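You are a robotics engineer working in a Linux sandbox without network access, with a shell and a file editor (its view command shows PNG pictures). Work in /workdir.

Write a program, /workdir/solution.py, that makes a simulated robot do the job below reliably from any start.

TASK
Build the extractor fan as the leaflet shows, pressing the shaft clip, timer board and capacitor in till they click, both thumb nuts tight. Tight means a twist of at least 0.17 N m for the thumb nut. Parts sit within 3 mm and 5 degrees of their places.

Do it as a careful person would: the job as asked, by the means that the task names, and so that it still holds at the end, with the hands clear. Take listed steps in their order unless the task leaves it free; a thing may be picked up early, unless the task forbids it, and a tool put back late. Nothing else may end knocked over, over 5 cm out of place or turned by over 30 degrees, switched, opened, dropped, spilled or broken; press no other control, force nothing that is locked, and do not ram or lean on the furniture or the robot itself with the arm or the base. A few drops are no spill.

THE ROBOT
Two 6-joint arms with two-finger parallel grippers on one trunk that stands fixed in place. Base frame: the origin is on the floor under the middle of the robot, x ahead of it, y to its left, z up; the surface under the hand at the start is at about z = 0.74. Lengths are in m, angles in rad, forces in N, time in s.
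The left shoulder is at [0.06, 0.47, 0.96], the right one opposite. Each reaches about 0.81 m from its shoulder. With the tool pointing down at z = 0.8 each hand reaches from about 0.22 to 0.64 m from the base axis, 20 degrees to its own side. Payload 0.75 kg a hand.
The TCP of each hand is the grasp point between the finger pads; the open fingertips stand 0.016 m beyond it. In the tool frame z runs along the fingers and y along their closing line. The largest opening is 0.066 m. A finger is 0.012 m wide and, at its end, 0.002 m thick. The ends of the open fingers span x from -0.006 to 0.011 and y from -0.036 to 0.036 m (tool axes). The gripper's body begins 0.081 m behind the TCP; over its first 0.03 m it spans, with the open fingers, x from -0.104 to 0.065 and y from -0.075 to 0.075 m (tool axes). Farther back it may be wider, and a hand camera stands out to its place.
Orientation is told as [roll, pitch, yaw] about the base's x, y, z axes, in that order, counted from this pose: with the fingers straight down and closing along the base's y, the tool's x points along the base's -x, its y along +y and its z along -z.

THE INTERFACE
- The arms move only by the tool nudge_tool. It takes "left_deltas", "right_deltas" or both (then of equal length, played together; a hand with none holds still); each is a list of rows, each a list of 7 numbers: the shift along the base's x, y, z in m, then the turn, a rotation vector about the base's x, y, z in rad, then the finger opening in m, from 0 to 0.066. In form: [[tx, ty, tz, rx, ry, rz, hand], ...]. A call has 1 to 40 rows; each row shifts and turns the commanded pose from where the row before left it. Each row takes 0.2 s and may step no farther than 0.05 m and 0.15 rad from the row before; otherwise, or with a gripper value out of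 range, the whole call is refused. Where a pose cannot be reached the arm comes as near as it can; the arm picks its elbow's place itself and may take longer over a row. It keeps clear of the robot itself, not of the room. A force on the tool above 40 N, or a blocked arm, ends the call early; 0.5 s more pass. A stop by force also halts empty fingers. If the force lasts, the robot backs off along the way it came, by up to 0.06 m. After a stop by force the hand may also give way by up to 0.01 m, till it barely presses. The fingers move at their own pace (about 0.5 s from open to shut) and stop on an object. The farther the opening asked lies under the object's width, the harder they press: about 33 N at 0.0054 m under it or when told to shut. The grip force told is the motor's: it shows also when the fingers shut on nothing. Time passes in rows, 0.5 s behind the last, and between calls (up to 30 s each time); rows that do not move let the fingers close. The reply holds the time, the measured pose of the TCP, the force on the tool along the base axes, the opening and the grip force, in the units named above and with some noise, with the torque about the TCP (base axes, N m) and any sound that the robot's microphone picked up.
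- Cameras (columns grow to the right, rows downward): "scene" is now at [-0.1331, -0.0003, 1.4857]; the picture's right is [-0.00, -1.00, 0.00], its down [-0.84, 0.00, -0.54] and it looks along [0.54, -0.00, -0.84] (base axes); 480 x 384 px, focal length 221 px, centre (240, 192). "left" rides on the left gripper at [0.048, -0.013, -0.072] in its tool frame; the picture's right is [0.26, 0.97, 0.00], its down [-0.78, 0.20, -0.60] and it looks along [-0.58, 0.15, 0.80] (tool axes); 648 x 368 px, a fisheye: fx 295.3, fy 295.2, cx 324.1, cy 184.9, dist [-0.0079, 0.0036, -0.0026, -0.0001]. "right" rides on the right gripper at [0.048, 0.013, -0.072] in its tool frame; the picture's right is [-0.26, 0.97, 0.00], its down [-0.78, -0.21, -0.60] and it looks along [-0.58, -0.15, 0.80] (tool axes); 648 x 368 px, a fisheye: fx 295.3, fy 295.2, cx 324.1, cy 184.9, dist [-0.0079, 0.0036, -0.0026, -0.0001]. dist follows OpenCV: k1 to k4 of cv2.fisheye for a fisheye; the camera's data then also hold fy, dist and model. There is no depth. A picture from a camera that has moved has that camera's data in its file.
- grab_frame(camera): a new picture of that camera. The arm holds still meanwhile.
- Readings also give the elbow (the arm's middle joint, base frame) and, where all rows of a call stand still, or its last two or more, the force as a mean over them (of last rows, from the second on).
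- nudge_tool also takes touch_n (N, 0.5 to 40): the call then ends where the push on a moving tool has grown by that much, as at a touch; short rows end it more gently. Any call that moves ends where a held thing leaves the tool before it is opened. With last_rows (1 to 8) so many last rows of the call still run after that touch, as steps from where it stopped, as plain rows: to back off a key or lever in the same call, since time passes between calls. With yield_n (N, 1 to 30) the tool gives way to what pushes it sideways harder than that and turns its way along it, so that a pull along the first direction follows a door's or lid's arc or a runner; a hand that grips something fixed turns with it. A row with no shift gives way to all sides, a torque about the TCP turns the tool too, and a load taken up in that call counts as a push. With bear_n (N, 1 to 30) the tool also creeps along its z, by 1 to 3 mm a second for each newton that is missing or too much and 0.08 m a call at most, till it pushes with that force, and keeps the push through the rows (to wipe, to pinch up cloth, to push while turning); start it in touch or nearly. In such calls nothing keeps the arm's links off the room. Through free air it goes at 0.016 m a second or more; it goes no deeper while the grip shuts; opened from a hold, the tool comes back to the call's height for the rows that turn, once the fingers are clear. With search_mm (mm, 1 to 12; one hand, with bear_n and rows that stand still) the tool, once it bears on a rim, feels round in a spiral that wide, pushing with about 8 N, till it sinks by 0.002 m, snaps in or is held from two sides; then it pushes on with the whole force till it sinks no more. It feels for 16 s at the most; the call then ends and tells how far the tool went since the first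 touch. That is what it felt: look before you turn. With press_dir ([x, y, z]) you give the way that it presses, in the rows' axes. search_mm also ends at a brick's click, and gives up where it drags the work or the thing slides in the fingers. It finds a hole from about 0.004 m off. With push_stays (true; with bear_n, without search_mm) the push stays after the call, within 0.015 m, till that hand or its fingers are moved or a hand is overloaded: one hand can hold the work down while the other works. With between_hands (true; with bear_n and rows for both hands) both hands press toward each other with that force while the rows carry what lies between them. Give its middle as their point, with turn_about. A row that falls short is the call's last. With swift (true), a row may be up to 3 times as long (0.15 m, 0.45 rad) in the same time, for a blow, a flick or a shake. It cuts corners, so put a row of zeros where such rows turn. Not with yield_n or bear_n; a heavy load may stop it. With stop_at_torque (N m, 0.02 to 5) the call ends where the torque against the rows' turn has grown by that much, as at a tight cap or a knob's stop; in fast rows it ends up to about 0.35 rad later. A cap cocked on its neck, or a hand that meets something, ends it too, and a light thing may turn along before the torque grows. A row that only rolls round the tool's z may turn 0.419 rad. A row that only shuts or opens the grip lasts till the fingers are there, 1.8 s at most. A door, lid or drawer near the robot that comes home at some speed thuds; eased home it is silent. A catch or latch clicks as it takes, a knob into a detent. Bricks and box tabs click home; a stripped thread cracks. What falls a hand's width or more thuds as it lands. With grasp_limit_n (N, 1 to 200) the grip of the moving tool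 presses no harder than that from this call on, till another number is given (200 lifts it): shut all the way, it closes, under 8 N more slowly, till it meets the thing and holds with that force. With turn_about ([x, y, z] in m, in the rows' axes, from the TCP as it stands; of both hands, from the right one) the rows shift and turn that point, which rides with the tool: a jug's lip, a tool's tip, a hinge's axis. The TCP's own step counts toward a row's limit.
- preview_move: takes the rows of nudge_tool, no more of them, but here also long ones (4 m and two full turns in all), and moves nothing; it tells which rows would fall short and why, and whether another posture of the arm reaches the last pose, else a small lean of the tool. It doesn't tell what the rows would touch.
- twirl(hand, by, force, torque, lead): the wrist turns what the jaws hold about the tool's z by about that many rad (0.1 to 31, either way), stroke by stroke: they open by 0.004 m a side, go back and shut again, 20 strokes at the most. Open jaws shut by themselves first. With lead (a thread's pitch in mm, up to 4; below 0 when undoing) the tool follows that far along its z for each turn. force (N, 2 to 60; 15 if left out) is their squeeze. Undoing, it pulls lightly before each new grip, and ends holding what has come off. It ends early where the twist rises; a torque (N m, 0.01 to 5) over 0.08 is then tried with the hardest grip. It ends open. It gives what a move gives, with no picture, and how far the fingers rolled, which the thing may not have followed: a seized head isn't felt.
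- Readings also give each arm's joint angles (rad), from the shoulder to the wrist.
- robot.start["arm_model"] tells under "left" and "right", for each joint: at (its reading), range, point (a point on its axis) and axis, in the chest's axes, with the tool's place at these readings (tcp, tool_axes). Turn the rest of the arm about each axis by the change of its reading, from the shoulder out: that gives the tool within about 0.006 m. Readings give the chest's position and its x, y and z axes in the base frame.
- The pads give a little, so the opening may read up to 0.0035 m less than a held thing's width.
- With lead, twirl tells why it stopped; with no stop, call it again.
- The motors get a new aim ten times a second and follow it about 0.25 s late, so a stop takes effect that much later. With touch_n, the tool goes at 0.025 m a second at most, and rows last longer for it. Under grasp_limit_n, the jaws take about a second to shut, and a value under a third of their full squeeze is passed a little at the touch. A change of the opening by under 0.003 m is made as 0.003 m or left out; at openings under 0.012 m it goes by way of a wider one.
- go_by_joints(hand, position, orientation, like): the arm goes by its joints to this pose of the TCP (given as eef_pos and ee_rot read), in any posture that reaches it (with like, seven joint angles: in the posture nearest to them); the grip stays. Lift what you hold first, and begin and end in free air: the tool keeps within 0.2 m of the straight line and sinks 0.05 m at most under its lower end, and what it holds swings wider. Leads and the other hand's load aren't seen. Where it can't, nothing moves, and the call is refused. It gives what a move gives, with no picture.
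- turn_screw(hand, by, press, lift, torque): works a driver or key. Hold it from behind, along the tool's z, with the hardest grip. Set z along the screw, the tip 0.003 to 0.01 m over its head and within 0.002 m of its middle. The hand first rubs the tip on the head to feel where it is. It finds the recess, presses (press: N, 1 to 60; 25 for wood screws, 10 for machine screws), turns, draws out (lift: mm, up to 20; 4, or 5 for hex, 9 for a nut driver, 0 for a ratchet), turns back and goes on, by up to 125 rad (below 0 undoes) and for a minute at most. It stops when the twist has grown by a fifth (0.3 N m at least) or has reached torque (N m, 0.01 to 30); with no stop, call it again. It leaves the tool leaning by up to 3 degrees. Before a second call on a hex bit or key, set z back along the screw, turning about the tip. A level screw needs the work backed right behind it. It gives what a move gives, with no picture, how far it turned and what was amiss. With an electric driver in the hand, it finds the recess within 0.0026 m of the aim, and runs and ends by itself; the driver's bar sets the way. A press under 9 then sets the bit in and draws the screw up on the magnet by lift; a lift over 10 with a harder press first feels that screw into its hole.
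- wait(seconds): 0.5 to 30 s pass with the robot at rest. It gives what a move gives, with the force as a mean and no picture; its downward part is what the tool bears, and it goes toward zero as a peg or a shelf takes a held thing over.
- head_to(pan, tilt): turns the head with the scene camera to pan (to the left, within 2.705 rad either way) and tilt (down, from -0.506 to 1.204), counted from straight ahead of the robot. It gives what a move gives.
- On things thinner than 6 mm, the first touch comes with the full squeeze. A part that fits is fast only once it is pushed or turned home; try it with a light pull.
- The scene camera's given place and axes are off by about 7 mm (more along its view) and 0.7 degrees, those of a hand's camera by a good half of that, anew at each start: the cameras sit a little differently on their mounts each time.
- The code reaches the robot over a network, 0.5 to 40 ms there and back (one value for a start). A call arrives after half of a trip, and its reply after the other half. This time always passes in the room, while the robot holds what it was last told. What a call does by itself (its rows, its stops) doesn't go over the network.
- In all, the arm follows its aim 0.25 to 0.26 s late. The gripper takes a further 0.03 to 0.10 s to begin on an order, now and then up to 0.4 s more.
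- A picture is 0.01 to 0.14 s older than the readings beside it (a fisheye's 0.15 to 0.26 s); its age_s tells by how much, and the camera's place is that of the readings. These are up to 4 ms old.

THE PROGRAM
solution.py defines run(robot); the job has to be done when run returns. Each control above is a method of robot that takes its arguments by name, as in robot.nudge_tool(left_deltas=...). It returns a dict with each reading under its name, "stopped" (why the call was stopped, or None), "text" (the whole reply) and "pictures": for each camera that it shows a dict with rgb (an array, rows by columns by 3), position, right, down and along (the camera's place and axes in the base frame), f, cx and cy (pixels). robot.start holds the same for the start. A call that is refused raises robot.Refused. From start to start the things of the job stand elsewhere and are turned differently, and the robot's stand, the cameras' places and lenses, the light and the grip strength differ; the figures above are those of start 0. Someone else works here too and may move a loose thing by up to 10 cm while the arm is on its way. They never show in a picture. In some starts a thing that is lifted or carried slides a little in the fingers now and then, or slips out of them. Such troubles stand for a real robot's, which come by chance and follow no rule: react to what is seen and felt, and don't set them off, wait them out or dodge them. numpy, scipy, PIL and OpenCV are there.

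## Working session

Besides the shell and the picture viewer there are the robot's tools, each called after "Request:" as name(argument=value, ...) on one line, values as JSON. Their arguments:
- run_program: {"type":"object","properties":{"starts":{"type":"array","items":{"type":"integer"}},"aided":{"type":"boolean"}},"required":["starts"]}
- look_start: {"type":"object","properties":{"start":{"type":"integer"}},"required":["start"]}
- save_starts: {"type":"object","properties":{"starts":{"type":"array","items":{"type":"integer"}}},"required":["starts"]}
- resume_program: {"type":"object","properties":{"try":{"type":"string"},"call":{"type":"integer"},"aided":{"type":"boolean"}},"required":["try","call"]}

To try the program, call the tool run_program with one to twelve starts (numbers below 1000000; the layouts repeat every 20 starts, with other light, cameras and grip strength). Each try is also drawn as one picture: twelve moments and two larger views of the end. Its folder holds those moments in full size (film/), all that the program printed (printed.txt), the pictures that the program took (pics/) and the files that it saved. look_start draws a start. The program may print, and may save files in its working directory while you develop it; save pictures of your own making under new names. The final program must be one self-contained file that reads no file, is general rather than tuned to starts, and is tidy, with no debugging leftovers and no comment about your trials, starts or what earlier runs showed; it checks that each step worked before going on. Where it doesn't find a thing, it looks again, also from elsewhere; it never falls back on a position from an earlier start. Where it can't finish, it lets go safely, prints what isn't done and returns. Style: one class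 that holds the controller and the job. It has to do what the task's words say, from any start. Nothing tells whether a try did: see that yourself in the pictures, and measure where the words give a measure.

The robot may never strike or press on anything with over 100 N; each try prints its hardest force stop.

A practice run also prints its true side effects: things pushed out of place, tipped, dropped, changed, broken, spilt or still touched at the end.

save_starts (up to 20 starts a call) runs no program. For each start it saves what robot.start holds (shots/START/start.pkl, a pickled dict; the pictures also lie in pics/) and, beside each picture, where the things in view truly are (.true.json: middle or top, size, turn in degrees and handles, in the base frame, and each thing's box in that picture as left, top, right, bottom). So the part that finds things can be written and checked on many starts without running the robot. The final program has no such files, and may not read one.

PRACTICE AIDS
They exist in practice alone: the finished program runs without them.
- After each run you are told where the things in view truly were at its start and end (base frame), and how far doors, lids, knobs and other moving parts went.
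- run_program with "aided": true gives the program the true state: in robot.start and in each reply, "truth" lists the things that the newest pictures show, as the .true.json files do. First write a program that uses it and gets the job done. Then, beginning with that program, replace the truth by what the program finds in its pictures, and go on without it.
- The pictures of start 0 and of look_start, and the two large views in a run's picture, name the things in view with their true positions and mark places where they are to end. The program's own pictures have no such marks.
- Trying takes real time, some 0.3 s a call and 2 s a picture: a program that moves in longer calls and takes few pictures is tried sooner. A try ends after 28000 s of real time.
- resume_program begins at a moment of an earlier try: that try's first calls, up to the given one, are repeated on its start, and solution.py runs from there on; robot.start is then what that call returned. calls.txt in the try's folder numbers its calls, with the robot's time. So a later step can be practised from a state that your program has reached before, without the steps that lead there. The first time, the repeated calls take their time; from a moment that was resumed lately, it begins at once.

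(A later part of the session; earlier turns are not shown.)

```bash
cd /workdir && cat src/a_geom.py src/cc_parts.py src/d_robot.py
```

```text
"""Builds the extractor fan. All lengths are in mm and all poses are 4x4 matrices in the base frame."""
from functools import cache

import cv2
import numpy as np
from scipy.optimize import least_squares
from scipy.sparse.csgraph import dijkstra
from scipy.spatial import ConvexHull
from scipy.spatial.transform import Rotation

TABLE = 740.0
HANDS = ("left", "right")
OTHER = {"left": "right", "right": "left"}
SHOULDER = {"left": np.array([60.0, 470.0]), "right": np.array([60.0, -470.0])}
SHOULDER_HEIGHT, UPPER_ARM, ELBOW_OFFSET, FOREARM, HAND_LENGTH, REACH = 960.0, 305.8, 0.196, 300.0, 199.8, 598.0
TOOL_DOWN = np.diag([-1.0, 1.0, -1.0, 1.0])
JOINTS = [0, 1, 3, 4, 5, 6]
STIFFNESS = np.array([200.0, 200.0, 260.0, 55.0, 55.0, 55.0]) * 1000
OPEN = 66.0
TIP = 16.0
inv = np.linalg.inv
norm = np.linalg.norm


# ---------------------------------------------------------------- geometry

def pose(shift=(0, 0, 0), turn=(0, 0, 0)):
    """The pose that turns by a rotation vector and then shifts."""
    matrix = np.eye(4)
    matrix[:3, :3] = cv2.Rodrigues(np.array(turn, float))[0]
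    matrix[:3, 3] = shift
    return matrix


def flat(x, y, yaw=0.0, z=TABLE):
    return pose((x, y, z), (0, 0, yaw))


def raised(matrix, height):
    return pose((0, 0, height)) @ matrix


def turn_of(matrix):
    return Rotation.from_matrix(matrix[:3, :3]).as_rotvec()


def twist_of(matrix):
    return np.r_[matrix[:3, 3], turn_of(matrix)]


def yaw_of(matrix):
    return np.arctan2(matrix[1, 0], matrix[0, 0])


def tilt_of(matrix):
    return np.arccos(np.clip(matrix[2, 2], -1, 1))


def apply(matrix, points):
    return np.asarray(points, float) @ matrix[:3, :3].T + matrix[:3, 3]


def wrap(angle):
    return (angle + np.pi) % (2 * np.pi) - np.pi


def between(first, second, share):
    """The pose a share of the way from the first to the second."""
    matrix = pose(turn=share * turn_of(second @ inv(first))) @ first
    matrix[:3, 3] = first[:3, 3] + share * (second[:3, 3] - first[:3, 3])
    return matrix


def straight(start, end, pace):
    """Poses along a straight line, no more than pace apart."""
    count = int(max(norm(end[:3, 3] - start[:3, 3]) / pace, norm(turn_of(end @ inv(start))) / 0.1)) + 1
    return [between(start, end, (i + 1) / count) for i in range(count)]


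def lean_of(tool):
    return np.arccos(np.clip(-tool[..., 2, 2], -1, 1))


def heading_of(tool):
    return np.arctan2(-tool[0, 1], tool[1, 1])


def tool_at(point, heading, lean=0.0):
    """A tool pose whose camera looks toward heading and whose fingers lean that way."""
    return pose(point, (0, 0, heading)) @ pose(turn=(0, -lean, 0)) @ TOOL_DOWN


def bearing(hand, point):
    away = np.asarray(point)[:2] - SHOULDER[hand]
    return np.arctan2(away[1], away[0])


def span(hand, point):
    return norm(np.asarray(point)[:2] - SHOULDER[hand])


def arm_line(hand, wrists):
    """Points along the outer half of an arm, as seen from above."""
    return np.linspace(wrists, (wrists + SHOULDER[hand]) / 2, 4)


def shortfall(value, ample, least):
    """A cost that grows as a value sinks below what is ample; it is infinite below the least."""
    return np.where(value > least, 2 * ((ample - value).clip(0) / (ample - least)) ** 2, np.inf)


def nearest_hand(point):
    return min(HANDS, key=lambda hand: span(hand, point))


def upright(hand, point, spin):
    return tool_at(point, bearing(hand, point) + spin)


def postures(hand, tools):
    """The elbow-up joint angles for many tool poses, and how far the wrist is then from the shoulder."""
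    side = 1 if hand == "left" else -1
    x, y, z = (tools[:, :3, 3] - HAND_LENGTH * tools[:, :3, 2] - np.r_[SHOULDER[hand], SHOULDER_HEIGHT]).T
    swing, slope, far = np.arctan2(y, x), np.arctan2(np.hypot(x, y), z), norm([x, y, z], axis=0)
    upper, lower = (np.arccos(np.clip((a * a + far * far - b * b) / (2 * a * far), -1, 1))
                    for a, b in ((UPPER_ARM, FOREARM), (FOREARM, UPPER_ARM)))
    forearm = Rotation.from_euler("ZY", np.c_[swing, slope + lower]).as_matrix()
    wrist = forearm.transpose(0, 2, 1) @ tools[:, :3, :3]
    return np.c_[-side * swing, slope - upper - ELBOW_OFFSET, upper + lower + ELBOW_OFFSET,
                 -side * np.arctan2(wrist[:, 1, 2], wrist[:, 0, 2]), np.arccos(wrist[:, 2, 2].clip(-1, 1)),
                 -side * np.arctan2(wrist[:, 2, 1], -wrist[:, 2, 0])], far


def strain(hand, tools):
    """How awkward tool poses are for an arm; infinite where it can't take them safely."""
    joints, far = postures(hand, tools)
    swing, shoulder, elbow, roll, pitch, spin = joints.T
    fine = (far < REACH) & (np.abs(swing) < 1.9) & (shoulder > -0.7) & (shoulder < 1.225) & (elbow < 2.6) \
        & (np.abs(roll) < 1.3) & (pitch > 0.15) & (pitch < 2.08) & (np.abs(spin) < 2.9)
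    cost = ((far - 570).clip(0) / 28) ** 2 + 0.03 * spin ** 2 + 2 * (np.abs(spin) - 2.4).clip(0) + 0.3 * roll ** 2 \
        + 2 * (0.6 - pitch).clip(0) + 12 * (shoulder - 1.09).clip(0) + 200 * (shoulder - 1.185).clip(0)
    return np.where(fine, cost, np.inf)


def effort(hand, tools):
    """The strain at tool poses and on the way up from them."""
    every = tools.reshape(-1, 4, 4)
    return ((strain(hand, every) + strain(hand, raised(every, 45))) / 2).reshape(tools.shape[:-2])


def within_reach(hand, tool):
    """The pose, drawn toward the shoulder if the arm is too short for it."""
    away = tool[:3, 3] - HAND_LENGTH * tool[:3, 2] - np.r_[SHOULDER[hand], SHOULDER_HEIGHT]
    excess = norm(away[:2]) - np.sqrt((REACH - 1) ** 2 - away[2] ** 2)
    return pose(np.r_[-max(excess, 0) * away[:2] / norm(away[:2]), 0]) @ tool


def circle(radius, z=0.0, centre=(0, 0), count=16, start=0.0, end=360.0):
    angle = np.radians(start + (np.arange(count) + 0.5) / count * (end - start))
    return np.c_[centre[0] + radius * np.cos(angle), centre[1] + radius * np.sin(angle), np.full(count, z)]


def corners(xs, ys, zs):
    return np.array([(x, y, z) for x in xs for y in ys for z in zs], float)


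def solid(*points):
    """The convex hull of the points: its bounding planes and its corners."""
    hull = ConvexHull(np.vstack(points))
    return np.unique(np.round(hull.equations, 5), axis=0), hull.points[hull.vertices]


def box(xs, ys, zs):
    return solid(corners(xs, ys, zs))


def drum(radius, low, high, centre=(0, 0)):
    return solid(circle(radius, low, centre, 20), circle(radius, high, centre, 20))


def tube(inner, outer, low, high, centre=(0, 0), start=0, end=360):
    return [solid(*[circle(r, z, centre, 2, a - 7.5, a + 22.5) for r in (inner, outer) for z in (low, high)])
            for a in range(start, end, 15)]


def hidden(points, eye, solids, margin=-0.4):
    """Which points have one of the solids between them and the eye."""
    covered = np.zeros(len(points), bool)
    for planes, _ in solids:
        here = points @ planes[:, :3].T + planes[:, 3] - margin
        slope = (eye - points) @ planes[:, :3].T + 1e-9
        cross = -here / slope
        enter = np.where(slope < 0, cross, 0).max(1).clip(0)
        leave = np.where(slope > 0, cross, 1).min(1).clip(None, 1)
        covered |= enter < leave
    return covered


# ---------------------------------------------------------------- pictures

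def project(lens, points):
    """Pixels of points given in the axes of a fisheye camera."""
    fx, fy, cx, cy, k1, k2, k3, k4 = lens
    radius = np.hypot(points[..., 0], points[..., 1]) + 1e-9
    angle = np.arctan2(radius, points[..., 2])
    square = angle * angle
    scale = angle * (1 + square * (k1 + square * (k2 + square * (k3 + square * k4)))) / radius
    return np.stack([fx * scale * points[..., 0] + cx, fy * scale * points[..., 1] + cy], -1)


def rays(lens, pixels):
    fx, fy, cx, cy, k1, k2, k3, k4 = lens
    x, y = (pixels[..., 0] - cx) / fx, (pixels[..., 1] - cy) / fy
    bent = angle = np.hypot(x, y) + 1e-9
    for _ in range(4):
        square = angle * angle
        angle = bent / (1 + square * (k1 + square * (k2 + square * (k3 + square * k4))))
    return np.stack([np.sin(angle) * x / bent, np.sin(angle) * y / bent, np.cos(angle)], -1)


def sample(image, pixels):
    count = pixels.size // 2
    grid = np.zeros((count + -count % 1024, 2), np.float32)
    grid[:count] = pixels.reshape(-1, 2)
    values = cv2.remap(image, grid.reshape(-1, 1024, 2), None, cv2.INTER_LINEAR, borderMode=cv2.BORDER_REPLICATE)
    return values.reshape((-1,) + image.shape[2:])[:count].reshape(pixels.shape[:-1] + image.shape[2:])


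def in_frame(lens, pixels, border=4):
    u, v = pixels[..., 0], pixels[..., 1]
    inside = (u > border) & (u < 647 - border) & (v > border) & (v < 367 - border)
    return inside & (np.hypot(u - lens[2], v - lens[3]) < 316 - border)


def features(rgb):
    """Brightness and two colour contrasts; edges are looked for in these."""
    red, green, blue = cv2.split(np.sqrt(rgb.astype(np.float32) + 6) * 22)
    colour = cv2.GaussianBlur(cv2.merge([red - blue, green - (red + blue) / 2]), (0, 0), 0.7)
    return np.dstack([(red + green + blue) / 3, colour * 1.2])



# ---------------------------------------------------------------- how the parts are held and where they go
# Per part: the width between the fingers, the height of the fingertips on it, the squeeze (N), and in how many
# turns about its axis it is the same.
HANDLING = {"housing": (4, 40, 200, 1), "mount": (4, 10, 15, 24), "flap": (3, 51, 200, 1), "motor": (6, 25, 200, 24),
            "impeller": (16, 5, 200, 24), "clip": (15, 2.5, 200, 24), "capacitor": (25, 36, 200, 24),
            "board": (1.6, 43, 200, 1), "ring": (52, 4.5, 20, 24), "filter": (58, 4, 20, 24),
            "cover": (34.5, 28.5, 200, 2), "nut": (24, 3, 200, 24)}
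# Per part, in the leaflet's order: where it sits in the housing, how far above that it may first meet its seat, below
# which height it has surely entered, and how hard it is pressed in (N).
SEATS = {"mount": ((*AXIS, 4), 8, 4.5, 10), "flap": ((-48.9, 64.1, 4), 51, 42, 8),
         "motor": ((*AXIS, 4), 18, 14, 18), "impeller": ((*AXIS, 26), 24, 20, 12),
         "clip": ((*AXIS, 41), 9, 5.5, 20), "board": ((60, -34, 6), 17, 10.5, 20),
         "capacitor": ((*SOCKET, 4), 17, 13.5, 20), "ring": ((*AXIS, 50.3), 6, 2.5, 5),
         "filter": ((*AXIS, 53), 12, 8, 5), "cover": ((0, 0, 46), 15, 11, 6),
         "nut 1": ((*STUDS[0], 77.3), 7, 3.5, 3), "nut 2": ((*STUDS[1], 77.3), 7, 3.5, 3)}
# For parts that can lie on their side or stand on their head: the radius and the height of what they roll on.
ROLLING = {"capacitor": (12.5, 54), "clip": (7.4, 11.7), "nut": (12, 14), "mount": (23, 17.3), "motor": (18, 20.4)}
CLICKING = ("clip", "board", "capacitor")
STANDING = ("flap", "board")
NUTS = ("nut 1", "nut 2")
# Per part, in the order in which they are looked for: its colour against the table's (warmth, greenness,
# brightness), a radius that it fills, one that it leaves free, and the height at which that holds.
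LOOKS = {"housing": ((-0.53, -0.04, 0.4), 70, 125, 30), "cover": ((-0.53, -0.04, 0.6), 72, 122, 22),
         "board": ((-0.5, 0.23, 0), 10, 32, 50), "flap": ((0.35, 0.16, 0.15), 10, 32, 45),
         "ring": ((-0.6, -0.05, 0.3), 50, 57, 3), "impeller": ((-1.2, -0.03, 0.1), 34, 44, 12),
         "filter": ((-0.55, -0.04, 0.5), 25, 33, 12), "capacitor": ((-0.55, -0.05, 0.65), 15, 33, 15),
         "mount": ((-0.4, -0.05, -0.55), 23, 29, 10), "clip": ((0.4, -0.42, 0), 6, 12, 7),
         "nut": ((-0.55, -0.04, 0.6), 10, 17, 10), "motor": ((-0.42, -0.05, 0.3), 17, 24, 16)}
PARTS = (*list(LOOKS)[:-2], *NUTS, "motor")
# For parts whose outline is the same both ways round: the half turn, points on the marked face, its normal, and
# weights (of the three tints, of how much the face looks up, and of 1) whose sum is positive for the marked face.
MARKS = {"capacitor": (pose((0, 0, 54), (np.pi, 0, 0)), circle(5, 54, count=8), UP, (0, 0, -3, 3, -2.25)),
         "board": (pose(turn=(0, 0, np.pi)), corners((1,), (-16, -12, -8, 8, 12, 16), (21, 25, 29)), (1, 0, 0),
                   (0, -5, 0, 0, 1.5))}
# How far a part may lie from where it was taken (mm and degrees along and about the tool's axes), and after a slide.
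PLAY = {"housing": (3, 1, 2, 2, 4, 4), "cover": (0.8, 0.6, 1, 1, 1.5, 1.5), "mount": (1, 0.6, 1, 1.5, 2, 1.5)}
FIRM, SLIDE = (0.6, 0.5, 0.9, 0.5, 1, 0.5), (2.5, 0, 5, 0, 4, 0)
RELAY_COST, LEEWAY = 1.5, 3.0
TIGHT, SNUG, STROKE, PITCH, THREAD = 0.28, 0.215, 2.2, 0.8, 5.0
PECKS = np.vstack([np.zeros((2, 3)), circle(1.0, count=5), circle(2.0, count=8)])
DRIFTS = [pose(shift, (0, 0, turn)) for shift, turn in zip(circle(10, count=4), (0.12, -0.12, -0.12, 0.12))]
LEANS = (0, 0.2, 0.4, 0.6, 0.75, 0.9)
SURVEY = ((290, 100, -0.3), (440, 170, -0.2), (540, 280, 0.15), (440, 380, -0.3), (440, 560, -0.3), (290, 500, -0.3))
SIDES = ((0, 0.1), (0, 0.5), (0.7, 0.45), (0.9, 0), (1.9, 0), (-0.7, 0.45), (-0.9, 0), (-1.9, 0))
PLATFORM = [box((0, 192), (-620, 620), (0, 108))]
LEAFLET = [box((x, x + 20), (-700, 500), (0, 2 * (x - 750))) for x in range(770, 900, 20)]


def kind_of(name):
    return name.split()[0]


@cache
def footprint(name):
    """Points on a part's outside, close enough together to check it against the map."""
    points = np.vstack([corner for _, corner in SHAPES[kind_of(name)]["solids"]])
    low, high = points.min(0), points.max(0)
    grid = corners(*[np.linspace(a, b, int((b - a) / 10) + 2) for a, b in zip(low[:2], high[:2])], (low[2], high[2]))
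    if name != "holder" and HANDLING[kind_of(name)][3] > 2:
        grid = np.vstack([grid[norm(grid[:, :2], axis=1) < high[0]], circle(high[0], low[2], count=24),
                          circle(high[0], high[2], count=24)])
    return grid


def pinch(tips, heading, lean, ahead=2.0):
    """The tool pose that has the pads round an upright line, with the fingertips reaching down to this point of it."""
    return tool_at(tips + (7 * np.cos(lean) + 5.5 * abs(np.sin(lean))) * UP, heading, lean) @ pose((-ahead, 0, -9))


@cache
def grasps(name):
    """The ways to hold a part: the tool's pose in the part's frame, the width between the fingers and a cost."""
    kind = kind_of(name)
    width, tips = HANDLING[kind][:2]

    def grasp(x, y, heading, lean, cost=0.0):
        return pinch((x, y, tips), heading, lean, 0 if kind == "nut" else 2), width, cost

    if kind == "housing":
        return [grasp(AXIS[0] + 54 * np.cos(a), 54 * np.sin(a), a + side, lean, 1.5 * a * a)
                for a in np.linspace(-0.9, 0.9, 7) for side in (-np.pi / 2, np.pi / 2) for lean in LEANS[:5]]
    if kind in STANDING:
        along = 0 if kind == "flap" else np.pi / 2
        return [grasp(0, 0, along + flip, lean) for flip in (0, np.pi) for lean in (-0.4, -0.2, *LEANS[:5])]
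    if kind == "mount":
        return [grasp(0, 21, 0, lean) for lean in LEANS]
    if kind == "cover":
        return [grasp(0, 0, heading, lean) for heading in np.arange(12) * np.pi / 12 for lean in (*LEANS, 1.0)]
    return [grasp(0, 0, 0, lean) for lean in LEANS[:1 if kind == "capacitor" else None]]


< truncated lines 334-385 >
...lat(x, y) @ pose((0, 0, height), (np.pi, 0, 0))] if name in ("clip", *NUTS) else []
        return [flat(x, y), *[flat(x, y, yaw) @ lying for yaw in turns], *upset]
    if name in STANDING:
        return [flat(x, y, yaw, TABLE + 10) for yaw in turns[:6]]
    return [flat(x, y, yaw) for yaw in turns[:{"cover": 6, "housing": 12}.get(name, 1)]]

class FanBuilder:
    """Drives both arms, keeps track of the parts and builds the fan."""

    class Failed(Exception):
        """A step did not work."""

    class Lost(Failed):
        """The named thing is not where it should be."""

    def __init__(self, robot):
        self.robot = robot
        self.reading = dict(robot.start)
        self.chain = {hand: self.read_chain(hand) for hand in HANDS}
        self.zero = {hand: np.zeros(6) for hand in HANDS}
        self.mount = {hand: self.read_mount(hand) for hand in HANDS}
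        self.mount_error = {hand: np.zeros(6) for hand in HANDS}
        self.aim = {hand: pose(self.read_pose(hand)[:3, 3]) @ TOOL_DOWN for hand in HANDS}
        self.opening = {hand: OPEN for hand in HANDS}
        self.lag = {hand: np.array([[0, -6, 2, 0, -20, 0], [5.5, 13, 7, 2.5, 2.5, 5]]).T / 1000 for hand in HANDS}
        self.lag_doubt = {hand: np.tile(np.diag([0.01, 0.003]) ** 2, (6, 1, 1)) for hand in HANDS}
        self.sightings = []
        self.housing_moves = 0
        self.clicked = False
        self.where = {}
        self.fitted = []
        self.tipped = {"capacitor"}
        self.turned = dict.fromkeys(NUTS, 0.0)
        self.twists = {name: [0.0] for name in NUTS}
        self.held = dict.fromkeys(HANDS)
        self.taken = dict.fromkeys(HANDS)
        self.source = dict.fromkeys(HANDS)
#INIT

    # ------------------------------------------------------------ kinematics

    def read_chain(self, hand):
        arm = self.reading["arm_model"][hand]
        chest = np.eye(4)
        chest[:3, :3] = np.transpose(self.reading["chest axes"])
        chest[:3, 3] = np.multiply(self.reading["chest position"], 1000)
        tool = pose(np.multiply(arm["tcp"], 1000), Rotation.from_matrix(np.transpose(arm["tool_axes"])).as_rotvec())
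        axes = np.array(arm["axis"])[JOINTS] @ chest[:3, :3].T
        return {"at": np.array(arm["at"])[JOINTS], "range": np.array(arm["range"])[JOINTS], "tool": chest @ tool,
                "points": apply(chest, np.array(arm["point"])[JOINTS] * 1000), "axes": axes / norm(axes, axis=1)[:, None]}

    def read_pose(self, hand):
        turn = Rotation.from_euler("xyz", self.reading[hand + "_ee_rot"]).as_rotvec()
        return pose(np.multiply(self.reading[hand + "_eef_pos"], 1000), turn) @ TOOL_DOWN

    def read_mount(self, hand):
        picture = self.reading["pictures"][hand]
        turn = Rotation.from_matrix(np.transpose([picture[key] for key in ("right", "down", "along")])).as_rotvec()
        return inv(self.read_pose(hand)) @ pose(np.multiply(picture["position"], 1000), turn)

    def forward(self, hand, joints):
        """The tool pose at these joint angles, and its Jacobian."""
        chain = self.chain[hand]
        moved, points, axes = np.eye(4), np.empty((6, 3)), np.empty((6, 3))
        for i, angle in enumerate(joints - chain["at"]):
            points[i], axes[i] = apply(moved, chain["points"][i]), moved[:3, :3] @ chain["axes"][i]
            step = pose(turn=axes[i] * angle)
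            step[:3, 3] = points[i] - step[:3, :3] @ points[i]
            moved = step @ moved
        tool = moved @ chain["tool"]
        return tool, np.vstack([np.cross(axes, tool[:3, 3] - points).T, axes.T])

    def solve(self, hand, target, joints):
        """Joint angles near the given ones for a tool pose, and by how much they miss it."""
        weights = np.array([1, 1, 1, 200, 200, 200])
        low, high = self.chain[hand]["range"].T
        for _ in range(30):
            tool, jacobian = self.forward(hand, joints)
            miss = np.r_[target[:3, 3] - tool[:3, 3], cv2.Rodrigues(target[:3, :3] @ tool[:3, :3].T)[0][:, 0]] * weights
            if norm(miss) < 0.02:
                break
            jacobian = jacobian * weights[:, None]
            step = np.linalg.solve(jacobian.T @ jacobian + 20 * np.eye(6), jacobian.T @ miss)
            joints = np.clip(joints + step * min(1, 0.4 / np.abs(step).max()), low + 0.01, high - 0.01)
        return joints, norm(miss)

    def joints(self, hand):
        """The joint angles as the motors tell them."""
        return self.solve(hand, self.read_pose(hand), np.array(self.reading[hand + "_joint angles"])[JOINTS])[0]

    def tool(self, hand):
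        """Where the tool truly is."""
        return self.forward(hand, self.joints(hand) + self.zero[hand])[0]

    def width(self, hand):
        return self.reading[hand + "_width"] * 1000

    # ------------------------------------------------------------ motion

    def call(self, control, **arguments):
        try:
            reply = getattr(self.robot, control)(**arguments)
        except self.robot.Refused as refusal:
            raise self.Failed(f"{control} was refused: {refusal}") from refusal
        self.reading.update(reply)
        self.clicked |= any(text.startswith("heard") and "snap" in text for text in reply["text"].split("\n"))
        return reply

    def resync(self, hand):
        """Takes up the commanded pose again after the robot has changed it by itself."""
        self.aim[hand] = self.forward(hand, self.joints(hand) + self.lag[hand][:, 0])[0]
        self.lag_doubt[hand][:, 0, 0] += 0.02 ** 2

    def send(self, hand, aims, **options):
        """Commands these poses one after the other; tells whether all of them were played."""
        rows, last = [], self.aim[hand]
        for aim in aims:
            shift, turn = (aim[:3, 3] - last[:3, 3]) / 1000, turn_of(aim @ inv(last))
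            pieces = int(max(norm(shift) / 0.049, norm(turn) / 0.148)) + 1
            rows += [[*map(float, np.r_[shift, turn] / pieces), self.opening[hand] / 1000]] * pieces
            last = aim
        self.aim[hand] = last
        rows += [[0.0] * 6 + [self.opening[hand] / 1000]] * 2
        for first in range(0, len(rows), 40):
            reply = self.call("nudge_tool", **{hand + "_deltas": rows[first:first + 40]}, **options)
            if reply["stopped"] or "out of reach" in reply["text"]:
                for each in HANDS:
                    self.resync(each)
                if self.held[hand] and "left the tool" in str(reply["stopped"]):
                    self.lose(hand)
                return False
        return True

    def drive(self, hand, course, loads=None, learn=True):
        """Follows true joint angles, leading each joint by its sag and friction and by the load it is to exert."""
        start = last = self.joints(hand) + self.zero[hand]
        side, aims = np.zeros(6), []
        for i, joints in enumerate(course):
            side = np.clip(side + (joints - last) / 0.0012, -1, 1)
            asked = joints - self.zero[hand] + self.lag[hand][:, 0] + self.lag[hand][:, 1] * side
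            if loads is not None:
                asked = asked + self.forward(hand, joints)[1].T @ loads[i] / STIFFNESS
            aims.append(self.forward(hand, asked)[0])
            last = joints
        done = self.send(hand, aims)
        if done and learn:
            self.learn_lag(hand, asked, side, self.joints(hand) + self.zero[hand] - start)
        return done

    def learn_lag(self, hand, asked, side, travel):
        """A Kalman step on each joint's sag and friction."""
        behind = asked - self.joints(hand)
        for i in range(6):
            doubt = self.lag_doubt[hand][i]
            doubt += np.diag([0.0007 ** 2 + (0.012 * norm(travel[:3])) ** 2, 0.0003 ** 2])
            way = side[i] if abs(side[i]) == 1 else np.sign(travel[i]) * (abs(travel[i]) > 0.004)
            if way:
                row = np.array([1, way])
                gain = doubt @ row / (row @ doubt @ row + 0.002 ** 2)
                self.lag[hand][i] += gain * (behind[i] - row @ self.lag[hand][i])
                self.lag[hand][i, 1] = np.clip(self.lag[hand][i, 1], 0.001, 0.04)
                doubt -= np.outer(gain, row @ doubt)

    def course(self, hand, targets):
        joints, course = self.joints(hand) + self.zero[hand], []
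        for target in targets:
            joints = self.solve(hand, target, joints)[0]
            course.append(joints)
        return course

    def move(self, hand, target, pace=25.0, learn=True):
        """A straight move at so many mm a row."""
        return self.drive(hand, self.course(hand, straight(self.tool(hand), target, pace)), learn=learn)

    def settle(self, hand, target, slack=0.5, tries=6, point=(0, 0, TIP)):
        """Corrects till the given point of the tool is within slack of where the target pose puts it."""
        for _ in range(tries):
            tool = self.tool(hand)
            miss = apply(target, point) - apply(tool, point)
            if norm(miss * (1, 1, 0.6)) < slack and norm(turn_of(target @ inv(tool))) < 0.012 + 0.01 * slack:
                return True
            self.move(hand, target)
        return False

    def travel(self, hand, target, gap=25.0):
        """Goes up, across by the joints and down to the target, clear of everything known."""
        heights, skin = widened(self.heights(), 14), np.vstack([finger_skin(self.opening[hand])[::3], HAND_SKIN])
        if self.held[hand]:
            name, hold = self.held[hand]
            skin = np.vstack([skin, apply(hold, footprint(name))])
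        for _ in range(3):
            start = self.tool(hand)
            begin, end = postures(hand, np.array([within_reach(hand, start), within_reach(hand, target)]))[0]
            count = int(max(norm(target[:3, 3] - start[:3, 3]) / 30, np.abs(end - begin).max() / 0.11)) + 2
            across = [self.forward(hand, joints)[0] for joints in np.linspace(begin, end, count)]
            level = max(tool[2, 3] + gap - headroom(heights, apply(tool, skin)) for tool in across)
            across = [within_reach(hand, raised(tool, max(level, z) - tool[2, 3]))
                      for tool, z in zip(across, np.linspace(start[2, 3], target[2, 3], count))]
            if self.drive(hand, self.course(hand, straight(start, across[0], 15) + across[1:]
                                            + straight(across[-1], target, 15))):
                return
        raise self.Failed("the arm did not get through")

    def press(self, hand, target, force, rows=3, before=0.0):
        """Aims at the target and bears down on what is in the way, from one force to another."""
        joints = self.course(hand, [target])[0]
        loads = [np.array([0, 0, -f, 0, 0, 0]) for f in np.linspace(before, force, rows + 1)[1:]]
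        return self.drive(hand, [joints] * rows, loads, learn=False)

    def grip(self, hand, opening, force=None):
        self.opening[hand] = float(np.clip(opening, 0, OPEN))
        self.send(hand, [self.aim[hand]], **({} if force is None else {"grasp_limit_n": force}))
        return self.width(hand)

    # ------------------------------------------------------------ seeing and calibrating

    def look(self, hand):
        picture = self.call("grab_frame", camera=hand)["pictures"][hand]
        view = {"hand": hand, "rgb": picture["rgb"], "features": features(picture["rgb"]), "joints": self.joints(hand),
                "lens": (picture["f"], picture["fy"], picture["cx"], picture["cy"], *picture["dist"]),
                "fingers": fingers(self.width(hand)), "width": self.width(hand)}
        view["tints"], view["shown"] = tints(self.locate_view(view))
        return view

    def camera(self, hand, joints, zero, error):
        tool = self.forward(hand, joints + zero)[0]
        return tool, tool @ pose(error[:3]) @ self.mount[hand] @ pose(turn=error[3:])

    def locate_view(self, view):
        hand = view["hand"]
        view["tool"], view["camera"] = self.camera(hand, view["joints"], self.zero[hand], self.mount_error[hand])
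        return view

    def sight_housing(self, view, sigma, tries):
        """Measures the camera against the housing and keeps that for the calibration."""
        axes = pose(self.where["housing"][:3, 3] + (0, 0, 50))
        found = fit(view, SHAPES["housing"], self.where["housing"], sigma, axes, tries=tries)
        if found["match"] < 0.5 or found["found"] < 70:
            return False
        spread = inv(found["information"] * 2 + np.diag([0.01] * 3 + [100] * 3)) + np.diag([0.15] * 3 + [0.001] * 3) ** 2
        self.sightings.append({"hand": view["hand"], "joints": view["joints"], "stand": self.housing_moves,
                               "seen": inv(view["camera"]) @ found["place"], "root": np.linalg.cholesky(inv(spread)).T})
        self.calibrate()
        return True

    def calibrate(self):
        """Finds the joints' zeros, the cameras' seats and the housing's places that fit all sightings."""
        stands = sorted({s["stand"] for s in self.sightings})
        spread = np.tile([0.02, 0.006, 0.006, 0.035, 0.03, 0.04, 2.5, 2.5, 2.5, 0.006, 0.006, 0.006], 2)
        guess = [np.r_[self.zero[hand], self.mount_error[hand]] for hand in HANDS]
        for stand in stands:
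            s = next(s for s in self.sightings if s["stand"] == stand)
            hand = s["hand"]
            place = self.camera(hand, s["joints"], self.zero[hand], self.mount_error[hand])[1] @ s["seen"]
            guess.append([place[0, 3], place[1, 3], yaw_of(place)])

        def misses(x):
            out = [x[:24] / spread]
            for s in self.sightings:
                own = x[12 * HANDS.index(s["hand"]):][:12]
                seen = self.camera(s["hand"], s["joints"], own[:6], own[6:])[1] @ s["seen"]
                true = flat(*x[24 + 3 * stands.index(s["stand"]):][:3])
                shift = apply(seen, (0, 0, 50)) - apply(true, (0, 0, 50))
                out.append(s["root"] @ np.r_[shift, cv2.Rodrigues(seen[:3, :3] @ true[:3, :3].T)[0][:, 0]])
            return np.concatenate(out)

        scale = np.r_[spread, [5, 5, 0.05] * len(stands)]
        x = least_squares(misses, np.concatenate(guess), x_scale=scale, loss="soft_l1", f_scale=2, max_nfev=15).x
        for i, hand in enumerate(HANDS):
            self.zero[hand], self.mount_error[hand] = x[12 * i:12 * i + 6], x[12 * i + 6:12 * i + 12]
        self.put("housing", flat(*x[-3:]))
        return norm(misses(x)[24:].reshape(-1, 6), axis=1)

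    def weed_sightings(self):
        """Drops the sightings that don't agree with the others."""
        while self.sightings:
            errors = self.calibrate()
            worst = self.sightings[errors.argmax()]
            if errors.max() < 7 or sum(s["hand"] == worst["hand"] and s["stand"] == worst["stand"] for s in self.sightings) < 4:
                self.note("calibrated", errors, *[np.r_[self.zero[h] * 1000, self.mount_error[h][:3]] for h in HANDS])
                return
            del self.sightings[errors.argmax()]
```

```bash
cd /workdir && cat src/e_handle.py
```

```text
    # ------------------------------------------------------------ keeping track

    def blockers(self, view, *without):
        if "cover" in without and "cover" in self.fitted:
            without = set(without) | {"housing", *self.fitted} - set(NUTS)
        things = [(place, SHAPES[kind_of(name)]["solids"]) for name, place in self.where.items()
                  if name not in without and norm(place[:2, 3] - view["camera"][:2, 3]) < 350]
        held = self.held[view["hand"]]
        if held and held[0] not in without:
            things.append((view["tool"] @ held[1], SHAPES[kind_of(held[0])]["solids"]))
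        return things

    def seat(self, name):
        """Where a part belongs; one that goes onto another goes where the top of that was seen."""
        point = np.array(SEATS[name][0], float)
        point[2] -= min(self.turned.get(name, 0) * PITCH / (2 * np.pi), THREAD)
        base = {"impeller": "motor", "clip": "impeller", "filter": "ring"}.get(name)
        if base in self.fitted:
            point[:2] = apply(inv(self.where["housing"]) @ self.where[base], (0, 0, footprint(base)[:, 2].max()))[:2]
        return self.where["housing"] @ pose(point)

    def put(self, name, place):
        """Notes where a part is; what is fitted goes along with the housing."""
        if name == "housing" and name in self.where:
            for other in self.fitted:
                self.where[other] = place @ inv(self.where[name]) @ self.where[other]
        self.where[name] = place

    def spot(self, view, name, sigma, least=0.4):
        """Measures a part that lies near its known place; tells whether it is there."""
        found = self.match(view, name, self.where[name], sigma)
        self.note("spot", name, found)
        if found["match"] > least:
            self.put(name, found["place"])
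        return found["match"] > least

    def spot_housing(self, view, sigma):
        """Measures the housing, by its cover once that is on; tells whether it is there."""
        if "cover" not in self.fitted:
            return self.spot(view, "housing", sigma)
        before = self.where["cover"]
        seen = self.spot(view, "cover", sigma)
        change, self.where["cover"] = self.where["cover"] @ inv(before), before
        self.put("housing", change @ self.where["housing"])
        return seen

    def lose(self, hand):
        """Notes that a part has left the hand."""
        name, hold = self.held[hand]
        self.where[name], self.held[hand] = flat(*(self.tool(hand) @ hold)[:2, 3]), None
        if kind_of(name) in ROLLING:
            self.tipped.add(name)
        raise self.Lost(name)

    def fit_hold(self, view, hold, sigma, tries=600):
        """Measures the part in the fingers, near a supposed hold."""
        name, tool = self.held[view["hand"]][0], view["tool"]
        found = fit(view, self.shape(name), tool @ hold, sigma, tool @ pose((2, 0, 9)), self.blockers(view, name), tries)
        return {**found, "hold": inv(tool) @ found["place"]}

    def check_hold(self, hand, view):
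        """Measures how the part lies in the fingers: about as it was taken, unless two pictures show that it slid."""
        name = self.held[hand][0]
        width, play = HANDLING[kind_of(name)][0], np.array(PLAY.get(name, FIRM), float)
        found, slid = self.fit_hold(view, self.taken[hand], play), self.fit_hold(view, self.taken[hand], play + SLIDE, 3000)
        self.note("hold", name, found, "slid", slid)
        if slid["match"] > max(0.5, found["match"] + 0.15) and slid["found"] > 1.2 * found["found"] + 4:
            self.move(hand, within_reach(hand, raised(view["tool"], 30)), 8)
            view = self.look(hand)
            found, slid = (self.fit_hold(view, hold, play) for hold in (self.taken[hand], slid["hold"]))
            self.note("hold again", name, found, "slid", slid)
            if slid["match"] > max(0.45, found["match"] + 0.1) and slid["found"] > 1.15 * found["found"] + 2:
                found, self.taken[hand] = slid, slid["hold"]
                self.note("SLID", name)
        if self.width(hand) < width / 3 and (width > 5 or found["match"] < 0.4):
            self.lose(hand)
        if found["match"] > 0.3:
            self.held[hand] = name, found["hold"]

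    # ------------------------------------------------------------ handling

    def park(self, hand):
        target = tool_at((300, 540 if hand == "left" else -540, 960), 0)
        if norm(self.tool(hand)[:3, 3] - target[:3, 3]) > 40:
            self.travel(hand, target)

    def load(self, hand):
        return self.reading[hand + "_mean force"][2]

    def gap(self, hand, target):
        return self.tool(hand)[2, 3] - target[2, 3]

    def lower(self, hand, target, force=5.0, step=4.0):
        """Goes down toward the target till something bears that force; tells how far above it the tool stays."""
        free, gaps = self.load(hand), [np.inf, np.inf, self.gap(hand, target)]
        while gaps[-1] > 0.3 and gaps[-3] - gaps[-1] > 0.3 and self.load(hand) - free < force:
            self.move(hand, raised(target, max(gaps[-1] - step, -1)), 1.5, learn=False)
            gaps.append(self.gap(hand, target))
            self.note("lower", self.tool(hand)[:3, 3] - target[:3, 3], self.reading[hand + "_mean force"])
        return gaps[-1]

    def bear(self, hand, target, force):
        """Presses down ever harder, following what gives way, till a click; tells how far above the target it ends."""
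        level, gap = 0.0, self.gap(hand, target)
        for _ in range(12):
            if self.clicked or gap < -4:
                break
            before, level, last = level, min(level + 6, force), gap
            self.press(hand, raised(target, gap), level, 3, before)
            gap = self.gap(hand, target)
            self.note("bear", level, self.tool(hand)[:3, 3] - target[:3, 3], self.reading[hand + "_mean force"])
            if before == force and last - gap < 0.3:
                break
        if level:
            self.press(hand, self.tool(hand), 1, 2, level)
        return gap

    def pick(self, hand, name, grip):
        """Takes a part, looking at it on the way, and lifts it a little; one that lies askew is squared up gently."""
        tool = self.options(hand, name, self.where[name], self.maps(name), [grip])[1][0]
        hold = inv(tool) @ self.where[name]
        rise = apply(self.where[name], footprint(name))[:, 2].max() + 6 - apply(tool, (7, 0, TIP))[2]
        slant = 1.3 if name in STANDING else 0.3
        if not self.spot(self.look_from(hand, within_reach(hand, raised(tool, rise + 18))), name, (6, 6, 1, slant, slant, 4)):
            raise self.Lost(name)
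        self.opening[hand] = min(OPEN, grip[1] + 14)
        self.settle(hand, raised(self.where[name] @ inv(hold), rise), 1.0, 3)
        if not self.spot(self.look(hand), name, (1.5, 1.5, 1, 0.3, 0.3, 1), 0.3):
            raise self.Lost(name)
        tool = self.where[name] @ inv(hold)
        self.move(hand, raised(tool, 3), 6)
        self.settle(hand, tool, 0.6, 4)
        if 0.3 < abs(hold[1, 2]) < 0.95:
            self.grip(hand, 0, 7)
        if 0.3 < abs(hold[1, 2]) < 0.6:
            hold = pose((2, 0, 10), np.cross(hold[:3, 2], hold[:3, 2] * (1.1, 0, 1.1))) @ pose((-2, 0, -10)) @ hold
        self.grip(hand, 0, HANDLING[kind_of(name)][2])
        self.source[hand] = self.tool(hand)
        offset = twist_of(inv(self.source[hand]) @ tool) * (1, 0, 1, 0, 1, 0)
        self.taken[hand] = pose(offset[:3], offset[3:]) @ hold
        self.held[hand] = name, self.taken[hand]
        del self.where[name]
        self.note("grip", name, self.width(hand), self.reading[hand + "_finger_force"], twist_of(inv(tool) @ self.tool(hand)))
        self.move(hand, within_reach(hand, raised(self.tool(hand), 30)), 6)
        self.check_hold(hand, self.look(hand))

    def let_go(self, hand, room=9.0):
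        self.grip(hand, self.width(hand) + room)
        self.move(hand, within_reach(hand, raised(self.tool(hand), 35)), 8)

    def release(self, hand):
        name, hold = self.held[hand]
        self.where[name], self.held[hand] = self.tool(hand) @ hold, None
        self.let_go(hand)

    def actual_grasp(self, hand):
        return inv(self.held[hand][1]), self.width(hand), 0.0

    def posed(self, hand, place):
        """The best of the like places for the part in the hand; None if the hand gets at none of them."""
        name, hold = self.held[hand]
        cost, tool = self.options(hand, name, place, margins(self.heights() - LEEWAY), [self.actual_grasp(hand)], 8.0)
        if np.isfinite(cost[0]):
            return tool[0] @ hold
        self.note("no clear pose", name)
        return place if name in STANDING else None

    def set_down(self, hand, place=None):
        """Puts the held part on the table: at this place if the hand gets there, else at a free one or at its last."""
        name = self.held[hand][0]
        place = None if place is None else self.posed(hand, place)
        if place is None:
            rest = self.best_rest(name, self.heights(), [self.actual_grasp(hand)], [hand])
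            place = None if rest is None else self.posed(hand, rest)
        if place is None:
            self.put_back(hand)
            raise self.Lost(name)
        self.travel(hand, within_reach(hand, raised(place, 24) @ inv(self.held[hand][1])))
        self.check_hold(hand, self.look(hand))
        tool = place @ inv(self.held[hand][1])
        self.settle(hand, raised(tool, 4), 1.0, 3)
        self.lower(hand, raised(tool, -3), 7 if name == "housing" else 3, 3)
        self.release(hand)
        self.where[name] = place

    def put_back(self, hand):
        """Returns the held part to where it was taken."""
        tool = self.source[hand]
        self.travel(hand, within_reach(hand, raised(tool, 40)))
        self.settle(hand, raised(tool, 25), 0.6, 4)
        self.lower(hand, raised(tool, -2), 7 if self.held[hand][0] == "housing" else 3, 3)
        self.release(hand)

    def make_way(self, name):
        """Moves a neighbour aside if no hand gets at the part otherwise."""
        place = self.where[name]
        if np.isfinite(self.rate(name, place, self.maps(name)).min()):
            return
        for other in sorted(self.where, key=lambda n: norm(self.where[n][:2, 3] - place[:2, 3])):
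            if other not in (name, "housing", "holder", *STANDING, *self.fitted) \
                    and np.isfinite(self.rate(name, place, self.maps(name, other)).min()):
                return self.put_aside(other, flat(*place[:2, 3]), [drum(170, 0, 5)])

    def put_aside(self, name, place, solids):
        """Moves a part off the ground that these solids cover."""
        rest = self.best_rest(name, np.maximum(self.heights(name), relief([(place, solids)])))
        if rest is None:
            raise self.Failed(f"there is no room to put the {name} aside")
        self.set_down(self.bring(name, rest, False), rest)

    def bring(self, name, goal, seated):
        """Takes a part, regrasping it as needed, till a hand holds it in a way fit for the goal; gives that hand."""
        for _ in range(8):
            if name in self.tipped and name not in MARKS:
                self.inspect(name)
            self.make_way(name)
            hand, grip, place, final = self.route(name, goal, seated)
            if final and name == "cover" and seated:
                self.preview_seat(hand, grip)
            self.pick(hand, name, grip)
            if final and self.posed(hand, goal) is not None:
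                return hand
            self.set_down(hand, None if final else place)
        raise self.Failed(f"the {name} could not be brought near")
```

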